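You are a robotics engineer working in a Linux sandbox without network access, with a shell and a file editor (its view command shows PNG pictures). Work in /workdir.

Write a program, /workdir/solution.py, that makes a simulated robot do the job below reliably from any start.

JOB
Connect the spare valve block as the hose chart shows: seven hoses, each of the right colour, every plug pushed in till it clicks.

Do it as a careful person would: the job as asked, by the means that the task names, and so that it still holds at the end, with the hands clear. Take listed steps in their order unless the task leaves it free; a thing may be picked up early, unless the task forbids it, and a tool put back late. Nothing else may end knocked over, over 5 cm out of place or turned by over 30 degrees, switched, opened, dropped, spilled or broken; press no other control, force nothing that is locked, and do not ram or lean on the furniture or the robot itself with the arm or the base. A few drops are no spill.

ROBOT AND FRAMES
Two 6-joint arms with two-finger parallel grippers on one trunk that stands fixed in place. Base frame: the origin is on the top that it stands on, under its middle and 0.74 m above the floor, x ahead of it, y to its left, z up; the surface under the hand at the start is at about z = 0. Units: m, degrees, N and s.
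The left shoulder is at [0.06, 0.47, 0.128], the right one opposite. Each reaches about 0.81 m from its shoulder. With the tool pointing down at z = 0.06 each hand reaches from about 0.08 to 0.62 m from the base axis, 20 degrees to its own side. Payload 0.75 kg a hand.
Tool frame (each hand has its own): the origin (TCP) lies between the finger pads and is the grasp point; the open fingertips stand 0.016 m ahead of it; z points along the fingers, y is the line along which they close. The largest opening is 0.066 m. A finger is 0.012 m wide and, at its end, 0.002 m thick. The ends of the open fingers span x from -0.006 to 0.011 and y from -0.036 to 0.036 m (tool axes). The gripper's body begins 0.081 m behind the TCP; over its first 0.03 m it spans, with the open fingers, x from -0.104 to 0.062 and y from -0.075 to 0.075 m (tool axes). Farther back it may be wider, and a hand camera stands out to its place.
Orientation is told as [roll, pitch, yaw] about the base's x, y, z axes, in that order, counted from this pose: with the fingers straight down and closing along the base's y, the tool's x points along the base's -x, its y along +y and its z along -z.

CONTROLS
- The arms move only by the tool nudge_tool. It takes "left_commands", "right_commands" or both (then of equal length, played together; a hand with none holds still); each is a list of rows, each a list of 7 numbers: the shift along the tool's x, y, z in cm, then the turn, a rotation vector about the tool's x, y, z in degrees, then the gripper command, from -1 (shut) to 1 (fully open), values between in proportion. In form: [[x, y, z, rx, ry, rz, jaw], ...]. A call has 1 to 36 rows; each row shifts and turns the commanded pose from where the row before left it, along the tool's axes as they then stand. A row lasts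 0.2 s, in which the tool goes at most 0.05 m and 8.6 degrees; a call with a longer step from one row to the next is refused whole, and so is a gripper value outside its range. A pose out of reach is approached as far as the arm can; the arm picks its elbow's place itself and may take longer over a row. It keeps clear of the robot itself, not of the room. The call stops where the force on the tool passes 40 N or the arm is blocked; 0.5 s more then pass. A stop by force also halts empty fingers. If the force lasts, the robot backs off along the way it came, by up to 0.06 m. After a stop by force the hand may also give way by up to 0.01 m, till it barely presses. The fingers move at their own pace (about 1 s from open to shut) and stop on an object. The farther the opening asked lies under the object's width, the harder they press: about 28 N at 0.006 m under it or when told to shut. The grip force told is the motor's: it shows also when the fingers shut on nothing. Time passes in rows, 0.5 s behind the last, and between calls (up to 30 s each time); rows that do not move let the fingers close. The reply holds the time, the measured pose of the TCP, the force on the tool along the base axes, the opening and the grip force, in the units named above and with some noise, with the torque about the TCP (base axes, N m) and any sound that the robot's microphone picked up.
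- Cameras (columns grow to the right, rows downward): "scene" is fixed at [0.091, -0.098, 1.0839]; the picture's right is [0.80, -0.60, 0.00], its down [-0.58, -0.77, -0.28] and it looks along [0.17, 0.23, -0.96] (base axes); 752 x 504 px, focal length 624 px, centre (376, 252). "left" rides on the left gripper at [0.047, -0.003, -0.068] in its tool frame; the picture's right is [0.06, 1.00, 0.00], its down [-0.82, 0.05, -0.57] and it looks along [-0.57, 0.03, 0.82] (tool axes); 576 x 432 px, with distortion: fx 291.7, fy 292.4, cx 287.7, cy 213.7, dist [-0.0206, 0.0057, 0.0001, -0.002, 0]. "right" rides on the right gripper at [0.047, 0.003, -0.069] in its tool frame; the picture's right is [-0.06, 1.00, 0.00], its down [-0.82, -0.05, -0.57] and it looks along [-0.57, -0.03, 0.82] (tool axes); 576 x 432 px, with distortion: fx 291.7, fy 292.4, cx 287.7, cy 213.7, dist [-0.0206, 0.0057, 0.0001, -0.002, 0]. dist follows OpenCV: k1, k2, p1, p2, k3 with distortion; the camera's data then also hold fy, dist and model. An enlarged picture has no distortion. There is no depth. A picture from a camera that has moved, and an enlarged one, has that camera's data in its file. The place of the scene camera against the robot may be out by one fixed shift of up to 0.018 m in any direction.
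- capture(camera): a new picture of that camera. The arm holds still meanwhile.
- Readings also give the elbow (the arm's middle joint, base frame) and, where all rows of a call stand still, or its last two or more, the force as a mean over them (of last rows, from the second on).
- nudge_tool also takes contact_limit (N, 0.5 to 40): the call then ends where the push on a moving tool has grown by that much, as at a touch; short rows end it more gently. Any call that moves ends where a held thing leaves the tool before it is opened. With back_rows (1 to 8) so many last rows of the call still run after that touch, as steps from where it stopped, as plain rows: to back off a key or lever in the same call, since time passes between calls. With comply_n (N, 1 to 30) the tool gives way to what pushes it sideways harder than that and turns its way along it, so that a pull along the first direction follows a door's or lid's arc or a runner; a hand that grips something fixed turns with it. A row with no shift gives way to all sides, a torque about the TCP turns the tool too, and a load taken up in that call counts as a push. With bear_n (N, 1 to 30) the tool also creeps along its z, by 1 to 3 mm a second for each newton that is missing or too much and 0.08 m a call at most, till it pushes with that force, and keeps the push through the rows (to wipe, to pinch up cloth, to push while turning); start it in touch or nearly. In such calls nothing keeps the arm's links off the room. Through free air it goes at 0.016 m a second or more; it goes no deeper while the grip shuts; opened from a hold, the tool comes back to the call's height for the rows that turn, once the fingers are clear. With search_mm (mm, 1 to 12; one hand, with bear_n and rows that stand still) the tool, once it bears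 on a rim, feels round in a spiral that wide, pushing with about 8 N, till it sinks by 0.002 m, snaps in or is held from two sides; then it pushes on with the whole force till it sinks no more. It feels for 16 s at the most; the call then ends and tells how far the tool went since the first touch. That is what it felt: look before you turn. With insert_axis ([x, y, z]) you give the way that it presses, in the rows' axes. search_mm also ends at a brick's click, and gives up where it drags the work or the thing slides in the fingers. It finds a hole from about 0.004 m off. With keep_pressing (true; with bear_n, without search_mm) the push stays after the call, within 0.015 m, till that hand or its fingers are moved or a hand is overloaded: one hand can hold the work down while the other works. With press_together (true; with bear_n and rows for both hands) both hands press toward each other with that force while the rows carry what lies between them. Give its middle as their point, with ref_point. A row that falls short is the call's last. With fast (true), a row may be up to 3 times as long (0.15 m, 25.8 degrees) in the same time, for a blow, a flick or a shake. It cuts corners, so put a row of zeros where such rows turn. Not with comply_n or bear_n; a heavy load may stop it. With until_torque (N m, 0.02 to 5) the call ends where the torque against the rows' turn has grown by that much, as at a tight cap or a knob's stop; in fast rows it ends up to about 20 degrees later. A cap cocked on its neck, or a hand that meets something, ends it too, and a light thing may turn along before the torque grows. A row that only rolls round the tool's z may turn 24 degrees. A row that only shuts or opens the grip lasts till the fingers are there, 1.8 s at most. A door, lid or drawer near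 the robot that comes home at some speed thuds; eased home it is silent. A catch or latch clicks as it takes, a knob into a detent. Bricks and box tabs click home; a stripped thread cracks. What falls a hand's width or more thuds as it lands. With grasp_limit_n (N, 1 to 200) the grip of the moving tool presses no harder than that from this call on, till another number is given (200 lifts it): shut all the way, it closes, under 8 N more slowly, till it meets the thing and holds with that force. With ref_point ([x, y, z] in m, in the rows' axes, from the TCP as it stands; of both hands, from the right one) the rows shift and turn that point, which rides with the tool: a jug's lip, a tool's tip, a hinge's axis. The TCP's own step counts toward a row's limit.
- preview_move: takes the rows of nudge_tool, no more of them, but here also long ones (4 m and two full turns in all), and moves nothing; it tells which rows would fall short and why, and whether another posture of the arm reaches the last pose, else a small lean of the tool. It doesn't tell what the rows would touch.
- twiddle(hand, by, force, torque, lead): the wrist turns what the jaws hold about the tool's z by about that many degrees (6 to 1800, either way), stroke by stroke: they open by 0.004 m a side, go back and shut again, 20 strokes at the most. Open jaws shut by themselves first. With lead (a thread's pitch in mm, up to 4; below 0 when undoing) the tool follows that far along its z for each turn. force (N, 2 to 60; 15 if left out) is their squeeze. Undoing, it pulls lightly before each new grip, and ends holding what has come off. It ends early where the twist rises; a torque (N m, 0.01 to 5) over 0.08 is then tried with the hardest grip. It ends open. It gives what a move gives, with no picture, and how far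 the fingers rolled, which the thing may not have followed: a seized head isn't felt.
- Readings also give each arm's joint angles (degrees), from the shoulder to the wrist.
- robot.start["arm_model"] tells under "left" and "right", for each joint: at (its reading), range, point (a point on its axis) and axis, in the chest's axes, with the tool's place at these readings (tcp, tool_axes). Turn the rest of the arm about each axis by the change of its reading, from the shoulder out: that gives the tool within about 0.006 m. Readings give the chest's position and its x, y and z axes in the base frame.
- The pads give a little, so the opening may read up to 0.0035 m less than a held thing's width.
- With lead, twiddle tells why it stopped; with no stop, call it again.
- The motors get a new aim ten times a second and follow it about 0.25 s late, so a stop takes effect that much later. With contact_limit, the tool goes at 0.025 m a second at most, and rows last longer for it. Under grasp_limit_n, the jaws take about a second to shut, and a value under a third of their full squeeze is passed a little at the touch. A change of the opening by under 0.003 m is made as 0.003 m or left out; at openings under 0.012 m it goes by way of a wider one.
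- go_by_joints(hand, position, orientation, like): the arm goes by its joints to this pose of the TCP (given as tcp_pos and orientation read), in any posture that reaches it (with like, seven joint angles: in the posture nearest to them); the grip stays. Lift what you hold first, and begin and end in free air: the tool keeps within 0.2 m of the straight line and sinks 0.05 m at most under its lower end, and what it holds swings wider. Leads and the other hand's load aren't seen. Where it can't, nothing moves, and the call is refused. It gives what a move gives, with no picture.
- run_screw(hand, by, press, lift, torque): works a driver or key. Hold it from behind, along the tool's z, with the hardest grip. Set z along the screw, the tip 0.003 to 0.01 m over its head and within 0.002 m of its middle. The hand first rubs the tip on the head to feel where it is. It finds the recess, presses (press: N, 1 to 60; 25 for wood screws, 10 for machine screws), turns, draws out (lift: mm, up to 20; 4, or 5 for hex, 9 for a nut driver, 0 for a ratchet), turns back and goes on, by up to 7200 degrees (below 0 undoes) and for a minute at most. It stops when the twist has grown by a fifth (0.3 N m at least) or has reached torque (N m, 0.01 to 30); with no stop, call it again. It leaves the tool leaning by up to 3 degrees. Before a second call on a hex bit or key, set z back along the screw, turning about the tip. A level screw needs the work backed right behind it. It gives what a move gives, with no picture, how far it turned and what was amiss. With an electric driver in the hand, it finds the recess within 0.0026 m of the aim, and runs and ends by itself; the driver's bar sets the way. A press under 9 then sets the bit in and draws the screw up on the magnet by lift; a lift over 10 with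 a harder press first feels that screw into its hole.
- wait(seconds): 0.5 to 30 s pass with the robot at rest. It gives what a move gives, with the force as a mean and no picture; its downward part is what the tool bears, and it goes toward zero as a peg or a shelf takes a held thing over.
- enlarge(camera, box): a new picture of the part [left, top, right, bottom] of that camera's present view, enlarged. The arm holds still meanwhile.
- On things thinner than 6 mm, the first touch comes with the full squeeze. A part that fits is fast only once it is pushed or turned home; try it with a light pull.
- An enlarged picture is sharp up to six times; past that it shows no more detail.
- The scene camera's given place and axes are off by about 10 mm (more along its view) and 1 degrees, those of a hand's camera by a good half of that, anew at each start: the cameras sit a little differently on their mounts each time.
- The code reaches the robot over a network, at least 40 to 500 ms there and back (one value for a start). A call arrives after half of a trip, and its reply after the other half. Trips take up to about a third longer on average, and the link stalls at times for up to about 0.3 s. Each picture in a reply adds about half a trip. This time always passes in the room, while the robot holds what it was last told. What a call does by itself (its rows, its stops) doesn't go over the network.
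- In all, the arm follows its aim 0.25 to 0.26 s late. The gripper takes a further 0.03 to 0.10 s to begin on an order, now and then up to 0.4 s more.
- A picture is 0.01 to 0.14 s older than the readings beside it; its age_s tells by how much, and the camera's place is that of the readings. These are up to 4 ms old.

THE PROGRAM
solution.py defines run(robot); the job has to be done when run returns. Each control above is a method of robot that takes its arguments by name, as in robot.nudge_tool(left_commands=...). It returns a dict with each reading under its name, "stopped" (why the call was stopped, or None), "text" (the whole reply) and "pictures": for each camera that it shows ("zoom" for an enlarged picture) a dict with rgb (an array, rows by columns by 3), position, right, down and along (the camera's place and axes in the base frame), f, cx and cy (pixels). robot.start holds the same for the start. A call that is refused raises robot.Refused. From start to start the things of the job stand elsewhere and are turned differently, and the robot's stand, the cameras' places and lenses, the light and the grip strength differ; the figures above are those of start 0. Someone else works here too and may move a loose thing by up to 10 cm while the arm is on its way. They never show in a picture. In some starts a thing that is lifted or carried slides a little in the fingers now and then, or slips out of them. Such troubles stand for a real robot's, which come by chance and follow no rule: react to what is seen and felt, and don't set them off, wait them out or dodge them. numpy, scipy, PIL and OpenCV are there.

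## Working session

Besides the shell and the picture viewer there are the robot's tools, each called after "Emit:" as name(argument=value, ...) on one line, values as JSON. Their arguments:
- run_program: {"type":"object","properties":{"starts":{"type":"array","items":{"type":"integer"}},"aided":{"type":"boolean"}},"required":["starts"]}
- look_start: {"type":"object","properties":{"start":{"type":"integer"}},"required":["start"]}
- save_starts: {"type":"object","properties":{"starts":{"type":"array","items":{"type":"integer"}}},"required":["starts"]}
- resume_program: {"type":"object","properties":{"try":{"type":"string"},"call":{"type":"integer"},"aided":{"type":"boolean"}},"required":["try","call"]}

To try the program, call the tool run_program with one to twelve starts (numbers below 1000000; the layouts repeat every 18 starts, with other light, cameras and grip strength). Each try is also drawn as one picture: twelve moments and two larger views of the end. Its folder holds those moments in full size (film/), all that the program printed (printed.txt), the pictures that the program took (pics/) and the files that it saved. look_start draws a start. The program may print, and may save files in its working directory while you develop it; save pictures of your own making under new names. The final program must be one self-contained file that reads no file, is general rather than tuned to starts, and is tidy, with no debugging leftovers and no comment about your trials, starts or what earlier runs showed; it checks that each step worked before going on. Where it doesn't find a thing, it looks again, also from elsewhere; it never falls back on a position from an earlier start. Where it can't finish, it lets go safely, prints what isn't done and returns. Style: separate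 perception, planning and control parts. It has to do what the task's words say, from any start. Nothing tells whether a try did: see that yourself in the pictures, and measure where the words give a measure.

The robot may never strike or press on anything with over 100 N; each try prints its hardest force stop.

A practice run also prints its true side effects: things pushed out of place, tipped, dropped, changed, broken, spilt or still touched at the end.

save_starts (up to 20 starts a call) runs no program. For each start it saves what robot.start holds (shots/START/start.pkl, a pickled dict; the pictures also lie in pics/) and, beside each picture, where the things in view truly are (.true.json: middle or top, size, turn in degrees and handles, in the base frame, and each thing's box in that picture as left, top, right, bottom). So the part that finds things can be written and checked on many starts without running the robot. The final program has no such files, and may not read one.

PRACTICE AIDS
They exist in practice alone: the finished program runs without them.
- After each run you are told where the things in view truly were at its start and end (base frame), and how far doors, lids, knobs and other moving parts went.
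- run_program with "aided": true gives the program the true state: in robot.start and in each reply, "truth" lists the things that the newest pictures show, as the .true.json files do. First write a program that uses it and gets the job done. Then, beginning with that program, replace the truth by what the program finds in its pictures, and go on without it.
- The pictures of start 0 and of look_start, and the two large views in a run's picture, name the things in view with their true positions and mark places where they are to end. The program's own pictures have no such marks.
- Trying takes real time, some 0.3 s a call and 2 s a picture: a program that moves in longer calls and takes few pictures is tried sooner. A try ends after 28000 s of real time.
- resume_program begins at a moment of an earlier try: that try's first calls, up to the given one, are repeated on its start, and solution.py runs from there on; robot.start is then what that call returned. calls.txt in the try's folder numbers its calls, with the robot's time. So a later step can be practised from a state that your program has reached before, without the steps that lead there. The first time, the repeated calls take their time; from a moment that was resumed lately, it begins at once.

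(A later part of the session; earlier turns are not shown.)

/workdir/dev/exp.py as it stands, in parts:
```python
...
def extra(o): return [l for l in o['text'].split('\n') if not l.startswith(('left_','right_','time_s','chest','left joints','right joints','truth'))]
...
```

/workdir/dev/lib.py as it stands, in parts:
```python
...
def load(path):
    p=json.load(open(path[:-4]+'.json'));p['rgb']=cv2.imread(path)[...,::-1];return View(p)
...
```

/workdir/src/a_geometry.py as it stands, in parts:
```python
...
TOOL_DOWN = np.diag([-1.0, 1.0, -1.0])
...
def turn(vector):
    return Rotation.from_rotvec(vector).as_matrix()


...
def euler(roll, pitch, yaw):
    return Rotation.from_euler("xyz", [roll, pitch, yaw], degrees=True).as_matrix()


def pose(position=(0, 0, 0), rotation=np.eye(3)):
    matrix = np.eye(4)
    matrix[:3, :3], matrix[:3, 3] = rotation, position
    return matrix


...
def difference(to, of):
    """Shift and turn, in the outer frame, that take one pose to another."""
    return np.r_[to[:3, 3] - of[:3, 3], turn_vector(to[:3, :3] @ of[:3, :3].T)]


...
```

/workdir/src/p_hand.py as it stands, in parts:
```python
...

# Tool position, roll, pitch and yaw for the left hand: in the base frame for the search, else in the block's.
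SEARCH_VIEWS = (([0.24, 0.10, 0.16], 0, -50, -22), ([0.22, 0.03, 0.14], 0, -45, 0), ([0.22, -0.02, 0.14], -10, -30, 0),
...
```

View /workdir/v/a.png

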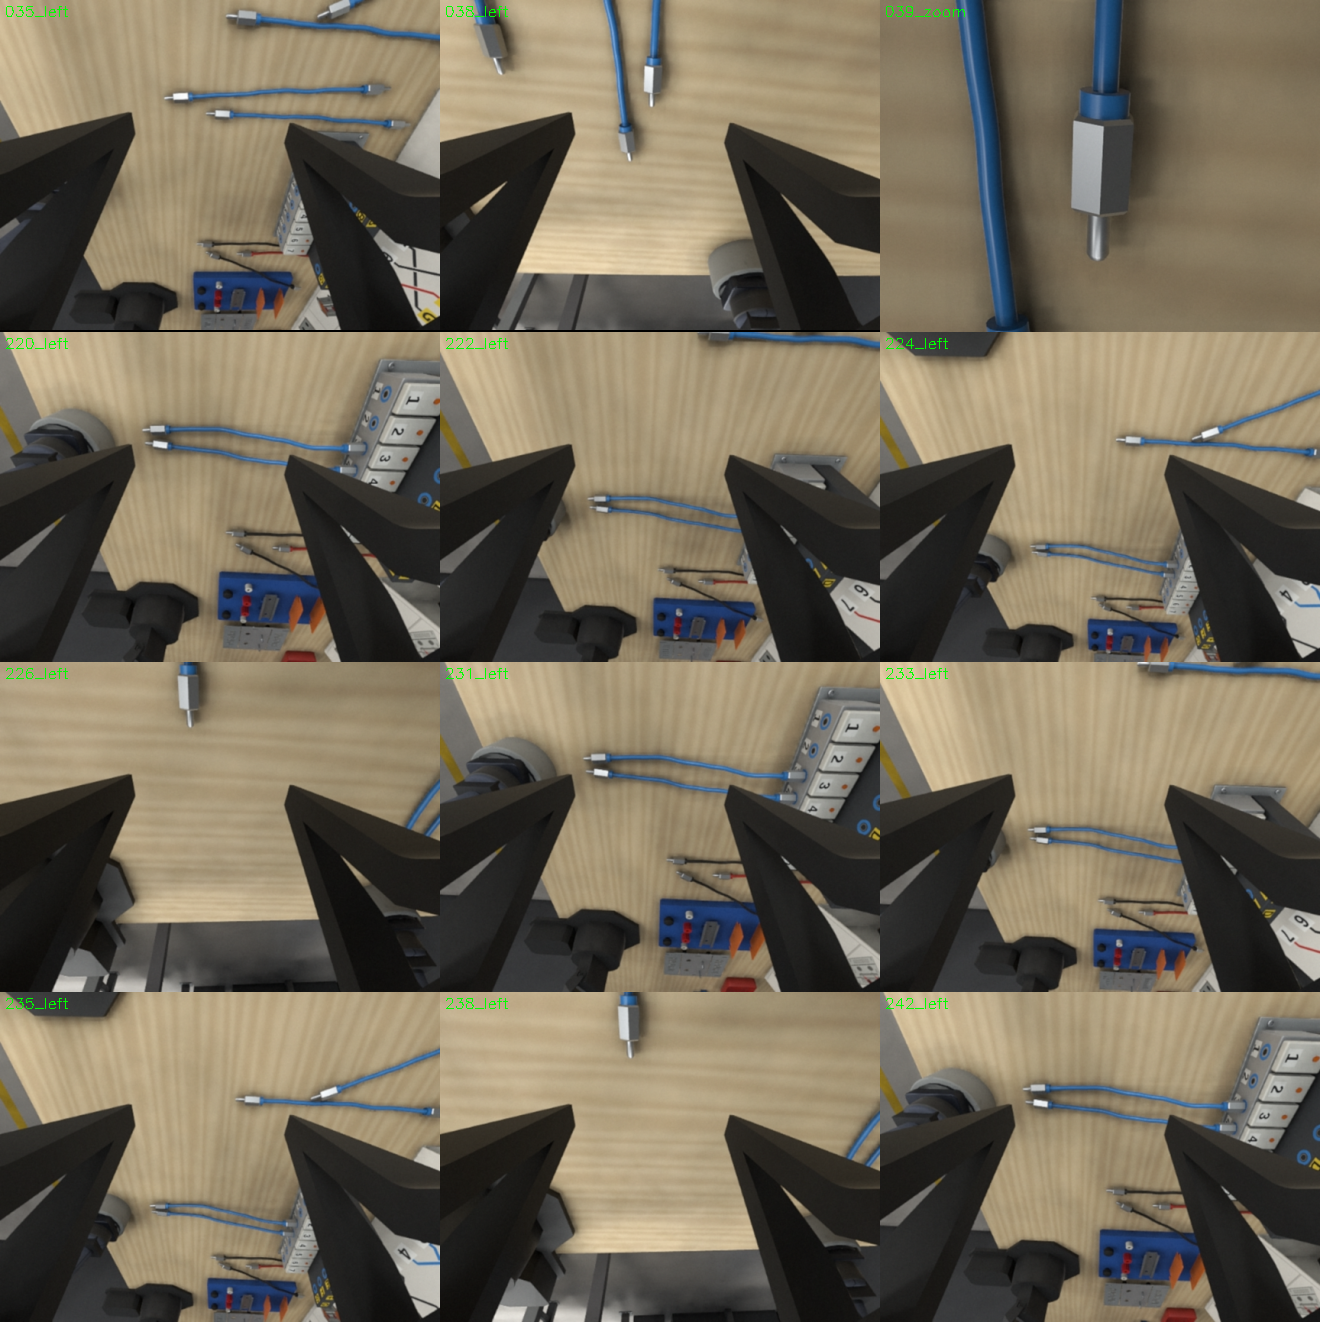

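```bash
cd /workdir/dev && cat > campos.py <<'EOF'
import json,glob,sys,os,numpy as np
run=sys.argv[1];lo,hi=int(sys.argv[2]),int(sys.argv[3])
for f in sorted(glob.glob(f'/workdir/runs/{run}/pics/*.json'),key=lambda f:int(os.path.basename(f).split('_')[0])):
    n=int(os.path.basename(f).split('_')[0])
    if lo<=n<=hi and 'true' not in f:
        j=json.load(open(f));print(os.path.basename(f)[:-5],j['position'],np.round(j['along'],3))
EOF
python campos.py 039_start51 30 290; sed -n 160,190p /workdir/runs/039_start51/calls.txt | tr '\n' ';'
```

```text
030_left [0.2213, -0.0012, 0.1142] [ 0.809  0.526 -0.262]
033_left [0.2413, 0.1541, 0.3194] [ 0.024 -0.573 -0.819]
035_left [0.2518, 0.2818, 0.3166] [ 0.022 -0.578 -0.816]
038_left [0.3212, 0.1531, 0.195] [-0.591 -0.058 -0.804]
039_zoom [0.3212, 0.1531, 0.1949] [-0.591 -0.058 -0.804]
041_zoom [0.3464, 0.1523, 0.1113] [-0.853 -0.063 -0.519]
058_zoom [0.2899, -0.0137, 0.0909] [ 0.82   0.069 -0.568]
075_zoom [0.3196, -0.0159, 0.0974] [ 0.786  0.083 -0.612]
079_zoom [0.2964, -0.0144, 0.09] [ 0.776  0.066 -0.628]
096_zoom [0.3028, -0.014, 0.09] [ 0.78   0.061 -0.623]
110_zoom [0.3025, -0.0146, 0.0902] [ 0.777  0.066 -0.625]
115_left [0.2422, 0.1527, 0.3173] [ 0.017 -0.572 -0.82 ]
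118_left [0.2516, 0.2833, 0.3163] [ 0.02  -0.579 -0.815]
120_left [0.262, 0.1836, 0.1951] [-0.58  -0.128 -0.804]
121_zoom [0.262, 0.1836, 0.195] [-0.58  -0.128 -0.804]
124_zoom [0.286, 0.1845, 0.11] [-0.836 -0.172 -0.521]
139_zoom [0.2889, 0.0207, 0.0919] [ 0.82   0.07  -0.568]
157_zoom [0.3161, 0.0181, 0.0909] [ 0.83   0.089 -0.551]
160_zoom [0.2959, 0.0192, 0.0901] [ 0.776  0.073 -0.627]
178_zoom [0.3033, 0.0193, 0.0922] [ 0.78   0.063 -0.622]
194_zoom [0.2642, 0.0051, 0.0903] [ 0.737  0.037 -0.675]
215_zoom [0.2647, 0.0053, 0.0906] [ 0.738  0.038 -0.674]
220_left [0.224, 0.1428, 0.3188] [-0.05  -0.575 -0.817]
222_left [0.238, 0.2706, 0.3163] [-0.051 -0.59  -0.806]
224_left [0.2538, 0.3984, 0.3125] [-0.045 -0.605 -0.795]
226_left [0.3197, 0.2582, 0.19] [-0.642 -0.056 -0.764]
231_left [0.2236, 0.1441, 0.321] [-0.051 -0.582 -0.812]
233_left [0.2377, 0.2714, 0.3163] [-0.05  -0.588 -0.807]
235_left [0.2531, 0.3993, 0.3141] [-0.04  -0.606 -0.794]
238_left [0.3207, 0.2587, 0.1886] [-0.645 -0.058 -0.762]
242_left [0.223, 0.144, 0.3205] [-0.049 -0.581 -0.812]
244_left [0.2376, 0.2708, 0.3167] [-0.054 -0.586 -0.808]
246_left [0.2532, 0.3987, 0.3122] [-0.043 -0.605 -0.795]
249_left [0.1744, 0.2172, 0.3226] [-0.047 -0.582 -0.812]
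251_left [0.3757, 0.2172, 0.31] [-0.053 -0.598 -0.8  ]
253_left [0.3822, 0.3449, 0.3056] [-0.047 -0.605 -0.795]
255_left [0.4226, 0.2956, 0.1832] [-0.551 -0.341 -0.762]
260_left [0.2225, 0.144, 0.3211] [-0.048 -0.581 -0.813]
262_left [0.2383, 0.2712, 0.3162] [-0.049 -0.588 -0.807]
264_left [0.2539, 0.3986, 0.313] [-0.042 -0.604 -0.796]
266_left [0.1739, 0.216, 0.3227] [-0.045 -0.581 -0.812]
268_left [0.376, 0.216, 0.3099] [-0.051 -0.593 -0.804]
270_left [0.3812, 0.3442, 0.3062] [-0.044 -0.602 -0.798]
273_left [0.2879, 0.5061, 0.3082] [-0.041 -0.616 -0.787]
275_left [0.2089, 0.069, 0.3227] [-0.046 -0.577 -0.816]
277_left [0.3205, 0.259, 0.1894] [-0.639 -0.062 -0.766]
282_left [0.2223, 0.1438, 0.321] [-0.044 -0.58  -0.814]
284_left [0.2374, 0.2721, 0.3166] [-0.048 -0.588 -0.808]
286_left [0.2532, 0.3992, 0.3126] [-0.037 -0.605 -0.795]
288_left [0.1756, 0.2167, 0.3216] [-0.045 -0.582 -0.812]
290_left [0.3764, 0.2177, 0.3099] [-0.052 -0.594 -0.802]
160 214.7 s nudge_tool;161 215.9 s nudge_tool;162 217.5 s nudge_tool;163 218.7 s nudge_tool;164 220.2 s nudge_tool;165 220.4 s enlarge;166 221.9 s nudge_tool;167 223.5 s nudge_tool;168 224.5 s nudge_tool;169 225.6 s nudge_tool;170 226.6 s nudge_tool;171 227.7 s nudge_tool;172 228.8 s nudge_tool;173 229.8 s nudge_tool;174 230.9 s nudge_tool;175 232.0 s nudge_tool;176 233.0 s nudge_tool;177 234.1 s nudge_tool;178 235.2 s nudge_tool;179 236.2 s nudge_tool;180 237.3 s nudge_tool;181 238.6 s nudge_tool;182 239.8 s nudge_tool;183 241.5 s nudge_tool;184 241.6 s enlarge;185 243.1 s nudge_tool;186 244.8 s nudge_tool;187 249.0 s nudge_tool;188 249.2 s capture;189 251.7 s nudge_tool;190 251.8 s capture;
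```

```bash
cd /workdir/dev && sed -n 148,166p /workdir/runs/039_start51/calls.txt | tr '\n' ';'; echo; sed -n 1,60p kin.py; for s in 52 53 43; do echo == $s; python campos.py 039_start$s 0 3000 | grep -E "_(left|right) " | awk '{gsub(/[\[\],]/," "); if ($4>0.3 && $7<-0.78 && $7>-0.85) print $1,$2,$3,$4,$5}' | tr '\n' ';' | cut -c1-2200; echo; done
```

```text
148 202.2 s nudge_tool;149 203.3 s nudge_tool;150 203.4 s enlarge;151 205.0 s nudge_tool;152 206.2 s nudge_tool;153 207.3 s nudge_tool;154 208.4 s nudge_tool;155 209.4 s nudge_tool;156 210.5 s nudge_tool;157 211.6 s nudge_tool;158 212.6 s nudge_tool;159 213.7 s nudge_tool;160 214.7 s nudge_tool;161 215.9 s nudge_tool;162 217.5 s nudge_tool;163 218.7 s nudge_tool;164 220.2 s nudge_tool;165 220.4 s enlarge;166 221.9 s nudge_tool;
import numpy as np, pickle, atexit
from scipy.spatial.transform import Rotation as Rot
J6=[0,1,3,4,5,6]
class Kin:
    def __init__(s,start,name):
        m=start['arm_model'][name]
        s.at=np.radians(m['at'])[J6]; s.pt=np.array(m['point'])[J6]+start['chest position']
        ax=np.array(m['axis'])[J6]; s.ax=ax/np.linalg.norm(ax,axis=1)[:,None]
        s.tcp=np.array(m['tcp'])+start['chest position']; s.R=Rot.from_matrix(np.array(m['tool_axes']).T).as_matrix()
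        s.rng=np.radians(m['range'])[J6]
    def fk(s,q,jac=False):
        R=np.eye(3);t=np.zeros(3);A=[];P=[]
        for i in range(6):
            A.append(R@s.ax[i]);P.append(R@s.pt[i]+t)
            Ri=Rot.from_rotvec(s.ax[i]*(q[i]-s.at[i])).as_matrix()
            t=t+R@(s.pt[i]-Ri@s.pt[i]);R=R@Ri
        p=R@s.tcp+t
        if not jac: return p,R@s.R
        A=np.array(A);P=np.array(P)
        return p,R@s.R,np.vstack([np.cross(A,p-P).T,A.T])
    def ik(s,p,R,q):
        q=np.array(q,float)
        for _ in range(50):
            pp,RR,J=s.fk(q,True)
            e=np.r_[p-pp,Rot.from_matrix(R@RR.T).as_rotvec()]
            if np.abs(e).max()<1e-7: break
            d=np.linalg.solve(J.T@J+1e-6*np.eye(6),J.T@e)
            q+=d*min(1,0.3/np.abs(d).max())
        return q
class Log:
    def __init__(s,robot):
        s._r=robot;s.log=[('start',{},s.strip(robot.start))];s.start=robot.start;s.Refused=robot.Refused
    @staticmethod
    def strip(o):
        o=dict(o);o['pictures']={c:{k:v for k,v in p.items() if k!='rgb'} for c,p in o.get('pictures',{}).items()};return o
    def __getattr__(s,n):
        def f(**k):
            o=getattr(s._r,n)(**k);s.log.append((n,k,s.strip(o)));return o
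        return f
    def save(s): pickle.dump(s.log,open('log.pkl','wb'))
== 52
000_left 0.2775 0.1395 0.3384 0.568;000_right 0.2932 -0.0954 0.3374 0.568;365_right 0.2541 -0.1672 0.3206 0.068;367_right 0.2639 -0.2979 0.3195 0.071;423_right 0.2546 -0.169 0.3191 0.071;425_right 0.2663 -0.3022 0.3187 0.067;483_right 0.2519 -0.1678 0.3177 0.073;485_right 0.2636 -0.3007 0.3186 0.07;488_right 0.2764 -0.4342 0.3179 0.06;656_right 0.2329 -0.1285 0.3174 0.073;658_right 0.2312 -0.239 0.3171 0.073;711_right 0.2322 -0.1284 0.3193 0.073;713_right 0.2337 -0.2396 0.3185 0.072;767_right 0.2317 -0.1288 0.3197 0.077;769_right 0.2327 -0.2399 0.3188 0.073;

== 53
000_left 0.2656 0.1623 0.3385 0.569;000_right 0.2758 -0.1438 0.3385 0.568;033_left 0.2466 0.1471 0.3164 -0.009;035_left 0.2611 0.2745 0.3134 0.005;104_left 0.246 0.1492 0.32 -0.003;171_left 0.2461 0.1486 0.3169 -0.003;233_left 0.2466 0.1487 0.3159 -0.005;237_left 0.2706 0.4099 0.3174 0.016;298_right 0.2445 -0.1766 0.3192 0.045;301_right 0.2555 -0.304 0.3155 0.047;359_right 0.2465 -0.1764 0.3179 0.049;361_right 0.2583 -0.3052 0.3143 0.057;417_right 0.2457 -0.177 0.3175 0.046;419_right 0.2584 -0.3071 0.3174 0.052;476_right 0.2246 -0.1372 0.3173 0.044;478_right 0.2254 -0.246 0.3158 0.044;535_right 0.2232 -0.1362 0.3182 0.051;537_right 0.2262 -0.2464 0.3185 0.051;594_right 0.2241 -0.1364 0.317 0.045;596_right 0.2223 -0.2461 0.3169 0.051;658_left 0.2241 0.1099 0.3121 -0.007;729_left 0.2241 0.11 0.3182 -0.003;

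== 43
000_left 0.23 0.2192 0.3689 0.571;000_right 0.2412 -0.0282 0.337 0.569;035_left 0.2527 0.2425 0.3197 0.048;037_left 0.2625 0.3721 0.3227 0.03;137_left 0.2523 0.2439 0.319 0.048;139_left 0.2621 0.3761 0.3196 0.035;203_left 0.25 0.2452 0.3168 0.041;205_left 0.2615 0.3772 0.3233 0.031;263_left 0.2517 0.2435 0.3174 0.046;265_left 0.2576 0.3729 0.321 0.032;268_left 0.2666 0.5082 0.3199 0.013;331_right 0.2458 -0.0845 0.3183 0.001;333_right 0.253 -0.2134 0.3189 0.009;387_right 0.2424 -0.0811 0.3188 0.003;389_right 0.2505 -0.2092 0.3187 0.008;443_right 0.2428 -0.0835 0.3205 0.004;445_right 0.2524 -0.2124 0.3171 0.006;501_right 0.2136 -0.0722 0.3206 0.002;503_right 0.2217 -0.1551 0.3196 0.009;540_right 0.2138 -0.0706 0.3181 0.003;542_right 0.2218 -0.1518 0.3156 0.002;544_right 0.2735 -0.2619 0.3181 -0.001;546_right 0.2179 -0.076 0.3188 0.001;548_right 0.2985 -0.1134 0.3184 0.002;552_right 0.2129 -0.0716 0.3206 0.006;554_right 0.2219 -0.153 0.3179 0.002;557_right 0.2712 -0.2637 0.315 -0.001;559_right 0.2221 -0.0746 0.3176 -0.003;561_right 0.3011 -0.1138 0.3177 -0.004;565_right 0.2122 -0.0729 0.3189 0.007;567_right 0.2219 -0.1563 0.3156 0.004;569_right 0.2693 -0.2608 0.319 0.002;571_right 0.2216 -0.0729 0.3169 -0.004;573_right 0.3008 -0.1127 0.3199 -0.003;577_right 0.2134 -0.0714 0.3208 0.008;579_right 0.2219 -0.1523 0.3185 0.003;582_right 0.2704 -0.2635 0.3179 0.001;584_right 0.2216 -0.0716 0.3193 -0.003;586_right 0.3006 -0.1107 0.319 -0.002;590_right 0.2132 -0.0699 0.3218 0.002;592_right 0.2204 -0.1524 0.3177 0.001;674_right 0.2133 -0.0717 0.3203 0.006;676_right 0.2208 -0.1513 0.317 0.004;812_left 0.2312 0.2001 0.3198 0.046;814_left 0.2305 0.312 0.3186 0.04;867_left 0.2322 0.2043 0.3194 0.054;869_left 0.2271 0.3122 0.3186 0.045;924_left 0.2315 0.2029 0.3167 0.056;926_left 0.2291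 0.3128 0.3186 0.049;980_left 0.2305 0.2029 0.3189 0.056;982_left 0.2317 0.3109 0.3198 0.044;1042_right 0.2148 -0.0707 0.3187 0.017;1044_right 0.2204 -0.1475 0.3166 0.013;1046_right 0.2712 -0.2606 0.3153 0.016;1048_right 0.2215 -0.0681 0.317 0.01;1050_right 0.3024 -0.1087 0.3157 0.01;1054_right 0.2131 -0.0693 0.3169 0.016;1056_right 0.2199 -0.149 0.3171 0.017;1058_right 0.2727 -0.2587 0.315 0.012;
```

```bash
cd /workdir && cp solution.py final_039.py && cat > solution.py <<'EOF'
def run(robot):
    print(robot.start["text"])
    print({k: v for k, v in robot.start.items() if k not in ("pictures", "arm_model", "text", "truth")})
    print(robot.preview_move(left_commands=[[0, 0, 0, 0, 0, 0, -1]])["text"])
    print(robot.wait(seconds=1)["text"])
EOF
cd dev; for s in 52 53; do echo == $s; python campos.py 039_start$s 0 3000 | awk '{gsub(/[\[\],]/," "); print $1,$2,$3,$4,$5,$6,$7}' > /tmp/cp$s.txt; done; sed -n 30,62p /tmp/cp52.txt; echo; grep -n -A22 "^729_left" /tmp/cp53.txt
```

```text
== 52
== 53
141_zoom 0.2781 0.0117 0.0937 0.815 0.045 -0.578
158_zoom 0.3042 0.01 0.092 0.828 0.047 -0.559
161_zoom 0.2857 0.0093 0.0978 0.773 0.034 -0.634
180_zoom 0.2923 0.0113 0.096 0.776 0.035 -0.63
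184_left 0.2401 0.1499 0.3155 0.038 -0.639 -0.768
187_left 0.2552 0.2798 0.3151 0.054 -0.647 -0.76
189_left 0.2685 0.4106 0.3134 0.081 -0.65 -0.756
191_left 0.1873 0.3115 0.1955 -0.582 -0.079 -0.809
192_zoom 0.1873 0.3115 0.1954 -0.582 -0.079 -0.809
195_zoom 0.2248 0.3071 0.1109 -0.824 -0.051 -0.564
209_zoom 0.2791 0.046 0.0945 0.815 0.049 -0.577
226_zoom 0.3034 0.0434 0.0919 0.825 0.055 -0.562
229_zoom 0.2861 0.0451 0.0951 0.775 0.039 -0.631
247_zoom 0.2918 0.0446 0.0945 0.777 0.041 -0.628
251_left 0.2397 0.1492 0.3172 0.038 -0.633 -0.773
253_left 0.253 0.2768 0.315 0.054 -0.645 -0.762
255_left 0.2662 0.4088 0.3139 0.077 -0.652 -0.754
258_left 0.1865 0.2189 0.3175 0.04 -0.637 -0.77
260_left 0.3943 0.2286 0.3177 0.058 -0.65 -0.758
262_left 0.3982 0.3588 0.3138 0.08 -0.647 -0.758
264_left 0.3468 0.096 0.1961 -0.367 -0.524 -0.768
269_left 0.24 0.1464 0.3151 0.038 -0.634 -0.773
271_left 0.2525 0.2765 0.3151 0.052 -0.648 -0.76
273_left 0.2653 0.4049 0.3145 0.075 -0.651 -0.755
275_left 0.1892 0.2195 0.3179 0.04 -0.638 -0.769
277_left 0.3939 0.2308 0.3176 0.06 -0.645 -0.762
279_left 0.3986 0.3578 0.315 0.079 -0.648 -0.757
282_left 0.3035 0.5212 0.3142 0.106 -0.642 -0.76
284_left 0.2286 0.0664 0.3188 0.03 -0.633 -0.774
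286_left 0.3495 0.0945 0.1956 -0.427 -0.47 -0.772
290_left 0.24 0.1472 0.3164 0.036 -0.631 -0.775
293_left 0.2522 0.2771 0.317 0.052 -0.648 -0.76
295_left 0.2669 0.4083 0.3139 0.072 -0.651 -0.756

116:729_left 0.2241 0.11 0.3182 -0.003 -0.622 -0.783
117-731_left 0.2262 0.2186 0.3181 0.001 -0.635 -0.772
118-733_left 0.1655 0.1299 0.198 -0.544 0.152 -0.825
119-734_zoom 0.1655 0.13 0.1979 -0.544 0.152 -0.825
120-736_zoom 0.1937 0.1194 0.1099 -0.784 0.255 -0.566
121-748_zoom 0.3331 0.0174 0.1624 0.834 -0.03 -0.55
122-765_zoom 0.3545 0.0149 0.1559 0.853 -0.015 -0.522
123-768_zoom 0.3378 0.0182 0.1625 0.798 -0.033 -0.602
124-782_zoom 0.2967 -0.0063 0.1646 0.756 -0.111 -0.645
125-786_left 0.194 0.099 0.3253 -0.089 -0.636 -0.766
126-788_left 0.2021 0.2073 0.3237 -0.086 -0.646 -0.758
127-790_left 0.1246 0.0061 0.209 -0.62 0.042 -0.784
128-795_left 0.1919 0.0965 0.3272 -0.099 -0.639 -0.763
129-797_left 0.2023 0.2084 0.3227 -0.086 -0.647 -0.758
130-799_left 0.2631 0.3158 0.3158 -0.071 -0.652 -0.755
131-801_left 0.2082 0.0589 0.3266 -0.093 -0.639 -0.764
132-803_left 0.2879 0.1421 0.3197 -0.078 -0.647 -0.759
133-805_left 0.1238 0.0055 0.2095 -0.616 0.049 -0.786
134-809_left 0.1931 0.0994 0.3268 -0.094 -0.638 -0.765
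135-811_left 0.2013 0.2129 0.3201 -0.083 -0.648 -0.757
136-813_left 0.2653 0.3147 0.3133 -0.069 -0.65 -0.757
137-815_left 0.21 0.0626 0.327 -0.089 -0.636 -0.766
138-817_left 0.2882 0.1377 0.3186 -0.083 -0.645 -0.76
```

Emit:
resume_program(try="039_start51", call=162)

```text
start 51: the program ran to its end; ended at 219 s after 2 calls; force stops 1, the hardest at 40 N; side effects: air blue hose is still touched; picture: runs/040_start51/film.png
truly, at the start (base frame, m): blue air hose middle [0.524, 0.337, 0.004]; hose plug middle [0.395, 0.28, 0.007], turned -66.0 degrees; hose plug middle [0.652, 0.395, 0.007], turned -66.0 degrees; blue air hose middle [0.429, 0.263, 0.004]; hose plug middle [0.288, 0.267, 0.007], turned -92.0 degrees; hose plug middle [0.57, 0.258, 0.007], turned -92.0 degrees; blue air hose middle [0.347, 0.18, 0.004]; hose plug middle [0.206, 0.167, 0.007], turned -85.0 degrees; hose plug middle [0.487, 0.192, 0.007], turned -85.0 degrees; blue air hose middle [0.406, 0.142, 0.004]; hose plug middle [0.265, 0.144, 0.007], turned -91.0 degrees; hose plug middle [0.547, 0.139, 0.007], turned -91.0 degrees; black air hose middle [0.388, -0.183, 0.004]; hose plug middle [0.247, -0.176, 0.007], turned -93.0 degrees; hose plug middle [0.529, -0.191, 0.007], turned -93.0 degrees; black air hose middle [0.388, -0.29, 0.016]
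truly, at the end (base frame, m): blue air hose middle [0.524, 0.337, 0.004]; hose plug middle [0.395, 0.28, 0.007], turned -66.0 degrees; hose plug middle [0.652, 0.395, 0.007], turned -66.0 degrees; blue air hose middle [0.429, 0.263, 0.004]; hose plug middle [0.288, 0.267, 0.007], turned -92.0 degrees; hose plug middle [0.57, 0.258, 0.007], turned -92.0 degrees; blue air hose middle [0.26, 0.021, 0.015]; hose plug middle [0.399, 0.019, 0.034], turned 92.0 degrees; hose plug middle [0.126, 0.058, 0.007], turned 67.0 degrees; blue air hose middle [0.26, -0.003, 0.015]; hose plug middle [0.399, -0.015, 0.034], turned 90.0 degrees; hose plug middle [0.123, 0.026, 0.007], turned 76.0 degrees; black air hose middle [0.388, -0.183, 0.004]; hose plug middle [0.247, -0.176, 0.007], turned -93.0 degrees; hose plug middle [0.529, -0.191, 0.007], turned -93.0 degrees; black air hose middle [0.388, -0.29, 0.016]
e_s: 217.5
left_tcp_pos: [0.3549, 0.018, 0.0389]
left_orientation: [-0.4, -13.7, 2.9]
left_force: [11.8, -0.1, 1.1]
left_ft_torque: [-0.25, -0.33, -0.12]
left_finger_gap: 0.0077
left_grip_force: 2.7
left_joint angles: [61.3, 38.0, 0.0, 70.4, -13.2, 65.8, 68.9]
left_elbow: [0.1711, 0.267, 0.3281]
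right_tcp_pos: [0.1976, -0.4199, 0.3003]
right_orientation: [1.1, -2.2, 19.3]
right_force: [-0.3, -0.7, 0.5]
right_ft_torque: [0.0, 0.01, -0.02]
right_finger_gap: 0.066
right_grip_force: 0.1
right_joint angles: [18.4, -39.2, 0.0, 109.4, 1.2, 107.7, -0.6]
right_elbow: [-0.0761, -0.5149, 0.398]
left joints allow a turn about the tool's z of: [240.0, -100.0]
chest position: [0.0, 0.0001, 0.1279]
chest axes: [[1.0, 0.0, 0.0], [0.0, 1.0, 0.0], [0.0, 0.0, 1.0]]
stops so far: 1, the hardest at 40 N
{'stopped': None, 'time_s': 217.5, 'left_tcp_pos': [0.3549, 0.018, 0.0389], 'left_orientation': [-0.4, -13.7, 2.9], 'left_force': [11.8, -0.1, 1.1], 'left_ft_torque': [-0.25, -0.33, -0.12], 'left_finger_gap': 0.0077, 'left_grip_force': 2.7, 'left_joint angles': [61.3, 38.0, 0.0, 70.4, -13.2, 65.8, 68.9], 'left_elbow': [0.1711, 0.267, 0.3281], 'right_tcp_pos': [0.1976, -0.4199, 0.3003], 'right_orientation': [1.1, -2.2, 19.3], 'right_force': [-0.3, -0.7, 0.5], 'right_ft_torque': [0.0, 0.01, -0.02], 'right_finger_gap': 0.066, 'right_grip_force': 0.1, 'right_joint angles': [18.4, -39.2, 0.0, 109.4, 1.2, 107.7, -0.6], 'right_elbow': [-0.0761, -0.5149, 0.398], "left joints allow a turn about the tool's z of": [240.0, -100.0], 'chest position': [0.0, 0.0001, 0.1279], 'chest axes': [[1.0, 0.0, 0.0], [0.0, 1.0, 0.0], [0.0, 0.0, 1.0]], 'stops so far': '1, the hardest at 40 N'}
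every row is in reach
time_s: 219.3
left_tcp_pos: [0.3537, 0.0178, 0.0386]
left_orientation: [-0.4, -13.5, 2.9]
left_force: [10.5, 1.0, 0.9]
left_mean force: [11.03, 0.66, 1.27]
left_ft_torque: [-0.15, -0.31, -0.09]
left_finger_gap: 0.0077
left_grip_force: 3.5
left_joint angles: [61.4, 38.0, 0.0, 70.5, -13.1, 65.8, 69.0]
left_elbow: [0.1711, 0.267, 0.3281]
right_tcp_pos: [0.1976, -0.4199, 0.3003]
right_orientation: [1.1, -2.2, 19.3]
right_force: [-0.1, 0.4, -0.3]
right_mean force: [0.1, 0.26, -0.1]
right_ft_torque: [0.0, 0.0, 0.01]
right_finger_gap: 0.066
right_grip_force: 0.1
right_joint angles: [18.4, -39.2, 0.0, 109.4, 1.2, 107.7, -0.6]
right_elbow: [-0.0761, -0.5149, 0.398]
chest position: [0.0, 0.0001, 0.1279]
chest axes: [[1.0, 0.0, 0.0], [0.0, 1.0, 0.0], [0.0, 0.0, 1.0]]
stops so far: 1, the hardest at 40 N
```

```bash
cd /workdir && head -5 runs/040_start51/printed.txt; cat > solution.py <<'EOF'
def run(robot):
    print([l for l in robot.start["text"].split("\n") if not l.startswith(("right", "chest"))])
EOF
cd dev; cat > stops.py <<'EOF'
from data import *
import collections,re
C=collections.Counter()
for f in sorted(glob.glob('/workdir/runs/03[128]_start*/log.pkl')):
    L=pickle.load(open(f,'rb'))
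    for n,k,o in L[1:]:
        if n!='nudge_tool': continue
        for l in extra(o):
            if l.startswith('stops so far'): continue
            C[re.sub(r'-?\d+\.?\d*','#',l).replace('left hand','H').replace('right hand','H')[:260]]+=1
for l,c in C.most_common(): print(c,l)
EOF
python stops.py
```

```text
time_s: 217.5
left_tcp_pos: [0.3549, 0.018, 0.0389]
left_orientation: [-0.4, -13.7, 2.9]
left_force: [11.8, -0.1, 1.1]
left_ft_torque: [-0.25, -0.33, -0.12]
733 head pan, tilt: [#, #]
496 heard: snap
430 stopped in row # (H): the force on the tool passed its limit at # N (the readings are from after the stop); the commanded pose is now the measured one
40 stopped in row # (H): the held thing left the tool; the commanded pose is now the measured one
5 heard: thud
```

Emit:
resume_program(try="039_start51", call=161)

```text
start 51: the program ran to its end; ended at 216 s after 0 calls; force stops 1, the hardest at 40 N; side effects: air pluga is still touched; air blue hose is still touched; picture: runs/041_start51/film.png
truly, at the start (base frame, m): blue air hose middle [0.524, 0.337, 0.004]; hose plug middle [0.395, 0.28, 0.007], turned -66.0 degrees; hose plug middle [0.652, 0.395, 0.007], turned -66.0 degrees; blue air hose middle [0.429, 0.263, 0.004]; hose plug middle [0.288, 0.267, 0.007], turned -92.0 degrees; hose plug middle [0.57, 0.258, 0.007], turned -92.0 degrees; blue air hose middle [0.347, 0.18, 0.004]; hose plug middle [0.206, 0.167, 0.007], turned -85.0 degrees; hose plug middle [0.487, 0.192, 0.007], turned -85.0 degrees; blue air hose middle [0.406, 0.142, 0.004]; hose plug middle [0.265, 0.144, 0.007], turned -91.0 degrees; hose plug middle [0.547, 0.139, 0.007], turned -91.0 degrees; black air hose middle [0.388, -0.183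, 0.004]; hose plug middle [0.247, -0.176, 0.007], turned -93.0 degrees; hose plug middle [0.529, -0.191, 0.007], turned -93.0 degrees; black air hose middle [0.388, -0.29, 0.016]
truly, at the end (base frame, m): blue air hose middle [0.524, 0.337, 0.004]; hose plug middle [0.395, 0.28, 0.007], turned -66.0 degrees; hose plug middle [0.652, 0.395, 0.007], turned -66.0 degrees; blue air hose middle [0.429, 0.263, 0.004]; hose plug middle [0.288, 0.267, 0.007], turned -92.0 degrees; hose plug middle [0.57, 0.258, 0.007], turned -92.0 degrees; blue air hose middle [0.26, 0.032, 0.017]; hose plug middle [0.399, 0.019, 0.034], turned 90.0 degrees; hose plug middle [0.124, 0.063, 0.007], turned 75.0 degrees; blue air hose middle [0.26, -0.003, 0.015]; hose plug middle [0.399, -0.015, 0.034], turned 90.0 degrees; hose plug middle [0.123, 0.026, 0.007], turned 76.0 degrees; black air hose middle [0.388, -0.183, 0.004]; hose plug middle [0.247, -0.176, 0.007], turned -93.0 degrees; hose plug middle [0.529, -0.191, 0.007], turned -93.0 degrees; black air hose middle [0.388, -0.29, 0.016]
['time_s: 215.9', 'left_tcp_pos: [0.3739, 0.0234, 0.0428]', 'left_orientation: [-0.7, -15.6, 3.3]', 'left_force: [-30.8, 18.2, -7.0]', 'left_ft_torque: [-0.49, 0.3, 0.05]', 'left_finger_gap: 0.0071', 'left_grip_force: 1.4', 'left_joint angles: [59.8, 38.1, 0.0, 69.8, -14.9, 65.0, 68.5]', 'left_elbow: [0.1771, 0.27, 0.3281]', "left joints allow a turn about the tool's z of: [240.0, -100.0]", 'stops so far: 1, the hardest at 40 N']
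```

```bash
cd /workdir/dev; cat > leads.py <<'EOF'
from data import *
rows=[]
def meas(o,s): return pose(o[s+'_tcp_pos'],euler(*o[s+'_orientation'])@TOOL_DOWN)
for f in sorted(glob.glob('/workdir/runs/03[128]_start*/log.pkl')):
    L=pickle.load(open(f,'rb'));aim={s:meas(L[0][2],s) for s in ('left','right')};prev={};t=0
    for i,(n,k,o) in enumerate(L[1:],1):
        dt=o.get('time_s',t)-t;t=o.get('time_s',t)
        if n!='nudge_tool': continue
        s='left' if 'left_commands' in k else 'right'
        for r in k[s+'_commands']: aim[s]=aim[s]@pose(np.array(r[:3])/100,turn(np.radians(r[3:6])))
        m=meas(o,s)
        if o['stopped']: aim[s]=m
        d=difference(aim[s],m);rec=[f.split('/')[-2],i,s,np.linalg.norm(d[:3])*1000,np.degrees(np.linalg.norm(d[3:])),np.linalg.norm(o[s+'_force']),len(k[s+'_commands']),dt,bool(o['stopped']),o.get('heard',''),None]
        if s in prev: prev[s][-1]=rec
        prev[s]=rec;rows.append(rec)
rows.sort(key=lambda r:-r[3])
for r in rows[:40]:
    n=r[-1];print(*r[:3],'lead %.1f mm %.1f deg F %.0f rows %d dt %.1f'%tuple(r[3:8]),r[9],'| next','%.1f mm %.1f deg F %.0f rows %d dt %.1f'%tuple(n[3:8]),'STOP'*n[8],n[9])
print()
rows=[r for r in rows if not r[8]];rows.sort(key=lambda r:-r[5])
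for r in rows[:15]:
    n=r[-1];print(*r[:3],'lead %.1f mm %.1f deg F %.0f rows %d dt %.1f'%tuple(r[3:8]),r[9],'| next','%.1f mm %.1f deg F %.0f rows %d dt %.1f'%tuple(n[3:8]),'STOP'*n[8],n[9])
EOF
python leads.py; cat > /workdir/solution.py <<'EOF'
def run(robot):
    def show(o): print([l for l in o["text"].split("\n") if not l.startswith(("right", "chest","left_j","left j","left_e","left_g","left_ft"))])
    show(robot.start)
    for _ in range(2): show(robot.nudge_tool(left_commands=[[0,0,0,0,0,0,-0.794]]*2))
EOF
```

```text
032_start25 688 right lead 79.9 mm 7.5 deg F 33 rows 2 dt 1.0  | next 3.8 mm 0.4 deg F 20 rows 3 dt 1.3  
032_start24 943 left lead 77.0 mm 7.3 deg F 34 rows 2 dt 1.2  | next 0.7 mm 0.1 deg F 8 rows 3 dt 1.5  
038_start34 77 left lead 76.8 mm 6.8 deg F 31 rows 2 dt 1.2  | next 3.5 mm 0.4 deg F 18 rows 3 dt 1.3  
032_start28 827 left lead 76.1 mm 6.8 deg F 37 rows 3 dt 1.2 snap | next 0.8 mm 0.4 deg F 10 rows 3 dt 1.1  
031_start11 647 left lead 74.5 mm 7.0 deg F 38 rows 2 dt 1.1  | next 0.7 mm 0.3 deg F 16 rows 3 dt 1.4  snap
038_start37 756 left lead 74.2 mm 6.7 deg F 30 rows 2 dt 1.2 snap | next 0.5 mm 0.3 deg F 11 rows 3 dt 1.4  
032_start24 845 left lead 73.4 mm 7.0 deg F 36 rows 2 dt 1.2  | next 2.5 mm 0.1 deg F 21 rows 3 dt 1.4  snap
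031_start6 652 left lead 71.8 mm 6.4 deg F 30 rows 2 dt 1.1 snap | next 1.4 mm 0.4 deg F 9 rows 3 dt 1.3  
038_start36 582 right lead 71.3 mm 6.9 deg F 35 rows 2 dt 1.0  | next 4.5 mm 0.4 deg F 20 rows 3 dt 1.2  
038_start31 79 left lead 70.2 mm 6.2 deg F 29 rows 2 dt 1.1  | next 0.0 mm 0.0 deg F 23 rows 2 dt 1.2 STOP snap
038_start31 706 left lead 69.7 mm 6.6 deg F 24 rows 2 dt 1.2  | next 0.0 mm 0.0 deg F 11 rows 2 dt 1.1 STOP 
038_start30 102 left lead 68.3 mm 6.2 deg F 29 rows 2 dt 1.0  | next 0.0 mm 0.0 deg F 16 rows 2 dt 1.4 STOP 
031_start6 651 left lead 67.9 mm 6.1 deg F 25 rows 2 dt 1.1  | next 71.8 mm 6.4 deg F 30 rows 2 dt 1.1  snap
032_start24 80 left lead 67.5 mm 6.0 deg F 26 rows 2 dt 1.1  | next 0.0 mm 0.0 deg F 19 rows 3 dt 1.4 STOP 
031_start1 115 left lead 66.2 mm 5.9 deg F 38 rows 2 dt 1.1 snap | next 1.9 mm 0.2 deg F 11 rows 3 dt 1.2  
038_start36 344 right lead 65.3 mm 6.3 deg F 39 rows 2 dt 1.0  | next 0.7 mm 0.3 deg F 7 rows 3 dt 1.2  
032_start24 942 left lead 65.1 mm 6.5 deg F 35 rows 2 dt 1.1  | next 77.0 mm 7.3 deg F 34 rows 2 dt 1.2  
038_start41 718 left lead 65.1 mm 5.9 deg F 38 rows 2 dt 1.2 snap | next 0.6 mm 0.3 deg F 17 rows 3 dt 1.5  
038_start31 78 left lead 64.9 mm 5.7 deg F 25 rows 2 dt 1.2  | next 70.2 mm 6.2 deg F 29 rows 2 dt 1.1  
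031_start13 663 left lead 64.9 mm 5.6 deg F 34 rows 2 dt 1.2  | next 3.5 mm 0.5 deg F 23 rows 3 dt 1.4  
031_start6 64 left lead 64.1 mm 5.5 deg F 31 rows 2 dt 1.1 snap | next 1.1 mm 0.2 deg F 22 rows 3 dt 1.3  
038_start31 705 left lead 64.0 mm 6.1 deg F 22 rows 2 dt 1.1  | next 69.7 mm 6.6 deg F 24 rows 2 dt 1.2  
031_start13 61 left lead 63.7 mm 5.7 deg F 26 rows 2 dt 1.2 snap | next 0.9 mm 0.2 deg F 22 rows 3 dt 1.3  
031_start13 662 left lead 63.7 mm 5.4 deg F 24 rows 2 dt 1.1  | next 64.9 mm 5.6 deg F 34 rows 2 dt 1.2  
032_start26 718 left lead 63.2 mm 5.6 deg F 39 rows 2 dt 1.0 snap | next 0.0 mm 0.0 deg F 2 rows 3 dt 0.8 STOP 
032_start23 665 left lead 63.0 mm 5.8 deg F 24 rows 2 dt 1.0 snap | next 1.0 mm 0.1 deg F 15 rows 3 dt 1.1  
031_start6 650 left lead 63.0 mm 5.6 deg F 21 rows 2 dt 1.1  | next 67.9 mm 6.1 deg F 25 rows 2 dt 1.1  
031_start10 61 left lead 63.0 mm 5.2 deg F 38 rows 2 dt 1.0 snap | next 0.7 mm 0.1 deg F 11 rows 3 dt 1.1  
038_start41 156 left lead 62.4 mm 5.3 deg F 37 rows 2 dt 1.2 snap | next 0.6 mm 0.1 deg F 7 rows 3 dt 1.5  
031_start13 720 left lead 62.3 mm 5.2 deg F 26 rows 2 dt 1.1  | next 0.0 mm 0.0 deg F 7 rows 2 dt 1.2 STOP snap
032_start18 482 right lead 62.2 mm 6.2 deg F 27 rows 2 dt 1.1 snap | next 0.9 mm 0.2 deg F 3 rows 3 dt 1.2  
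032_start24 79 left lead 62.0 mm 5.8 deg F 22 rows 2 dt 1.3  | next 67.5 mm 6.0 deg F 26 rows 2 dt 1.1  
032_start18 312 right lead 61.8 mm 6.0 deg F 28 rows 2 dt 1.0  | next 0.0 mm 0.0 deg F 10 rows 2 dt 1.2 STOP snap
031_start6 63 left lead 61.4 mm 5.3 deg F 24 rows 2 dt 1.1  | next 64.1 mm 5.5 deg F 31 rows 2 dt 1.1  snap
031_start13 901 left lead 60.7 mm 6.3 deg F 32 rows 2 dt 1.1  | next 0.0 mm 0.0 deg F 8 rows 2 dt 1.3 STOP snap
038_start30 101 left lead 60.5 mm 5.4 deg F 25 rows 2 dt 1.1  | next 68.3 mm 6.2 deg F 29 rows 2 dt 1.0  
032_start24 164 left lead 60.3 mm 5.3 deg F 34 rows 2 dt 1.2 snap | next 0.6 mm 0.0 deg F 14 rows 3 dt 1.4  
038_start31 218 left lead 60.3 mm 5.3 deg F 32 rows 2 dt 1.1 snap | next 1.1 mm 0.1 deg F 10 rows 3 dt 1.4  
032_start29 699 left lead 60.3 mm 5.0 deg F 38 rows 2 dt 1.3 snap | next 1.1 mm 0.2 deg F 24 rows 3 dt 1.4  
032_start23 664 left lead 60.2 mm 5.5 deg F 24 rows 2 dt 1.0  | next 63.0 mm 5.8 deg F 24 rows 2 dt 1.0  snap

032_start28 689 left lead 36.9 mm 3.2 deg F 40 rows 2 dt 1.0  | next 0.0 mm 0.0 deg F 7 rows 2 dt 1.0 STOP 
031_start1 171 left lead 56.9 mm 5.1 deg F 40 rows 2 dt 1.1 snap | next 0.7 mm 0.1 deg F 13 rows 3 dt 1.2  
031_start10 577 right lead 37.6 mm 4.0 deg F 40 rows 2 dt 1.0 snap | next 0.0 mm 0.0 deg F 5 rows 2 dt 0.6 STOP 
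032_start28 518 right lead 40.1 mm 3.9 deg F 40 rows 2 dt 1.0 snap | next 0.0 mm 0.0 deg F 1 rows 2 dt 0.7 STOP 
038_start30 393 right lead 54.3 mm 5.0 deg F 39 rows 2 dt 1.1 snap | next 41.7 mm 4.0 deg F 14 rows 3 dt 2.2  
038_start35 553 right lead 43.4 mm 4.4 deg F 39 rows 2 dt 0.9 snap | next 1.1 mm 0.1 deg F 13 rows 2 dt 1.0  
038_start33 191 left lead 46.8 mm 4.4 deg F 39 rows 2 dt 1.1 snap | next 0.7 mm 0.2 deg F 7 rows 2 dt 1.1  
038_start31 276 left lead 58.4 mm 5.2 deg F 39 rows 2 dt 1.2 snap | next 1.0 mm 0.2 deg F 2 rows 3 dt 1.3  
032_start26 718 left lead 63.2 mm 5.6 deg F 39 rows 2 dt 1.0 snap | next 0.0 mm 0.0 deg F 2 rows 3 dt 0.8 STOP 
038_start30 472 right lead 42.6 mm 4.5 deg F 39 rows 2 dt 1.1 snap | next 1.5 mm 0.2 deg F 5 rows 2 dt 1.0  
038_start35 272 left lead 52.9 mm 5.0 deg F 39 rows 2 dt 1.0 snap | next 2.4 mm 0.2 deg F 16 rows 3 dt 1.3  
038_start36 344 right lead 65.3 mm 6.3 deg F 39 rows 2 dt 1.0  | next 0.7 mm 0.3 deg F 7 rows 3 dt 1.2  
038_start38 614 right lead 57.5 mm 5.9 deg F 38 rows 2 dt 1.1 snap | next 0.7 mm 0.1 deg F 4 rows 3 dt 1.2  
031_start16 188 left lead 49.9 mm 4.4 deg F 38 rows 2 dt 1.2 snap | next 0.0 mm 0.0 deg F 6 rows 3 dt 0.8 STOP 
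032_start19 64 left lead 36.5 mm 3.3 deg F 38 rows 2 dt 1.1  | next 0.0 mm 0.0 deg F 2 rows 2 dt 1.2 STOP snap
```

Emit:
resume_program(try="039_start51", call=161)

```text
start 51: the program ran to its end; ended at 219 s after 2 calls; force stops 0; side effects: air pluga is still touched; air blue hose is still touched; picture: runs/042_start51/film.png
truly, at the start (base frame, m): blue air hose middle [0.524, 0.337, 0.004]; hose plug middle [0.395, 0.28, 0.007], turned -66.0 degrees; hose plug middle [0.652, 0.395, 0.007], turned -66.0 degrees; blue air hose middle [0.429, 0.263, 0.004]; hose plug middle [0.288, 0.267, 0.007], turned -92.0 degrees; hose plug middle [0.57, 0.258, 0.007], turned -92.0 degrees; blue air hose middle [0.347, 0.18, 0.004]; hose plug middle [0.206, 0.167, 0.007], turned -85.0 degrees; hose plug middle [0.487, 0.192, 0.007], turned -85.0 degrees; blue air hose middle [0.406, 0.142, 0.004]; hose plug middle [0.265, 0.144, 0.007], turned -91.0 degrees; hose plug middle [0.547, 0.139, 0.007], turned -91.0 degrees; black air hose middle [0.388, -0.183, 0.004]; hose plug middle [0.247, -0.176, 0.007], turned -93.0 degrees; hose plug middle [0.529, -0.191, 0.007], turned -93.0 degrees; black air hose middle [0.388, -0.29, 0.016]
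truly, at the end (base frame, m): blue air hose middle [0.524, 0.337, 0.004]; hose plug middle [0.652, 0.395, 0.007], turned -66.0 degrees; blue air hose middle [0.429, 0.263, 0.004]; hose plug middle [0.288, 0.267, 0.007], turned -92.0 degrees; blue air hose middle [0.26, 0.032, 0.016]; hose plug middle [0.399, 0.019, 0.034], turned 90.0 degrees; hose plug middle [0.124, 0.063, 0.007], turned 75.0 degrees; blue air hose middle [0.26, -0.003, 0.015]; hose plug middle [0.399, -0.015, 0.034], turned 90.0 degrees; hose plug middle [0.123, 0.026, 0.007], turned 76.0 degrees; black air hose middle [0.388, -0.183, 0.004]; hose plug middle [0.247, -0.176, 0.007], turned -93.0 degrees; hose plug middle [0.529, -0.191, 0.007], turned -93.0 degrees; black air hose middle [0.388, -0.29, 0.016]; hose plug middle [0.266, -0.219, 0.007], turned -120.0 degrees; hose plug middle [0.508, -0.363, 0.018], turned -121.0 degrees
['time_s: 215.9', 'left_tcp_pos: [0.3739, 0.0234, 0.0428]', 'left_orientation: [-0.7, -15.6, 3.3]', 'left_force: [-30.8, 18.2, -7.0]', 'left_finger_gap: 0.0071', 'stops so far: 1, the hardest at 40 N']
['time_s: 217.5', 'left_tcp_pos: [0.3736, 0.0238, 0.043]', 'left_orientation: [-0.6, -15.4, 3.4]', 'left_force: [-4.2, 6.9, -0.7]', 'left_mean force: [-4.06, 7.05, -1.32]', 'left_finger_gap: 0.0068', 'stops so far: 1, the hardest at 40 N']
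['time_s: 218.5', 'left_tcp_pos: [0.3736, 0.0238, 0.043]', 'left_orientation: [-0.6, -15.4, 3.4]', 'left_force: [-3.5, 6.1, -0.9]', 'left_mean force: [-3.71, 6.56, -1.11]', 'left_finger_gap: 0.0068', 'stops so far: 1, the hardest at 40 N']
```

```bash
cat > /workdir/solution.py <<'EOF'
def run(robot):
    def show(o): print([l for l in o["text"].split("\n") if not l.startswith(("right", "chest","left j","left_e","left_g","left_ft"))])
    o=robot.start;show(o)
    try:
        o=robot.go_by_joints(hand="left",position=o["left_tcp_pos"],orientation=o["left_orientation"],like=o["left_joint angles"]);show(o)
    except robot.Refused as e: print("refused",e)
    for _ in range(2): show(robot.nudge_tool(left_commands=[[0,0,0,0,0,0,-0.794]]*2))
EOF
```

```text
(no output)
```

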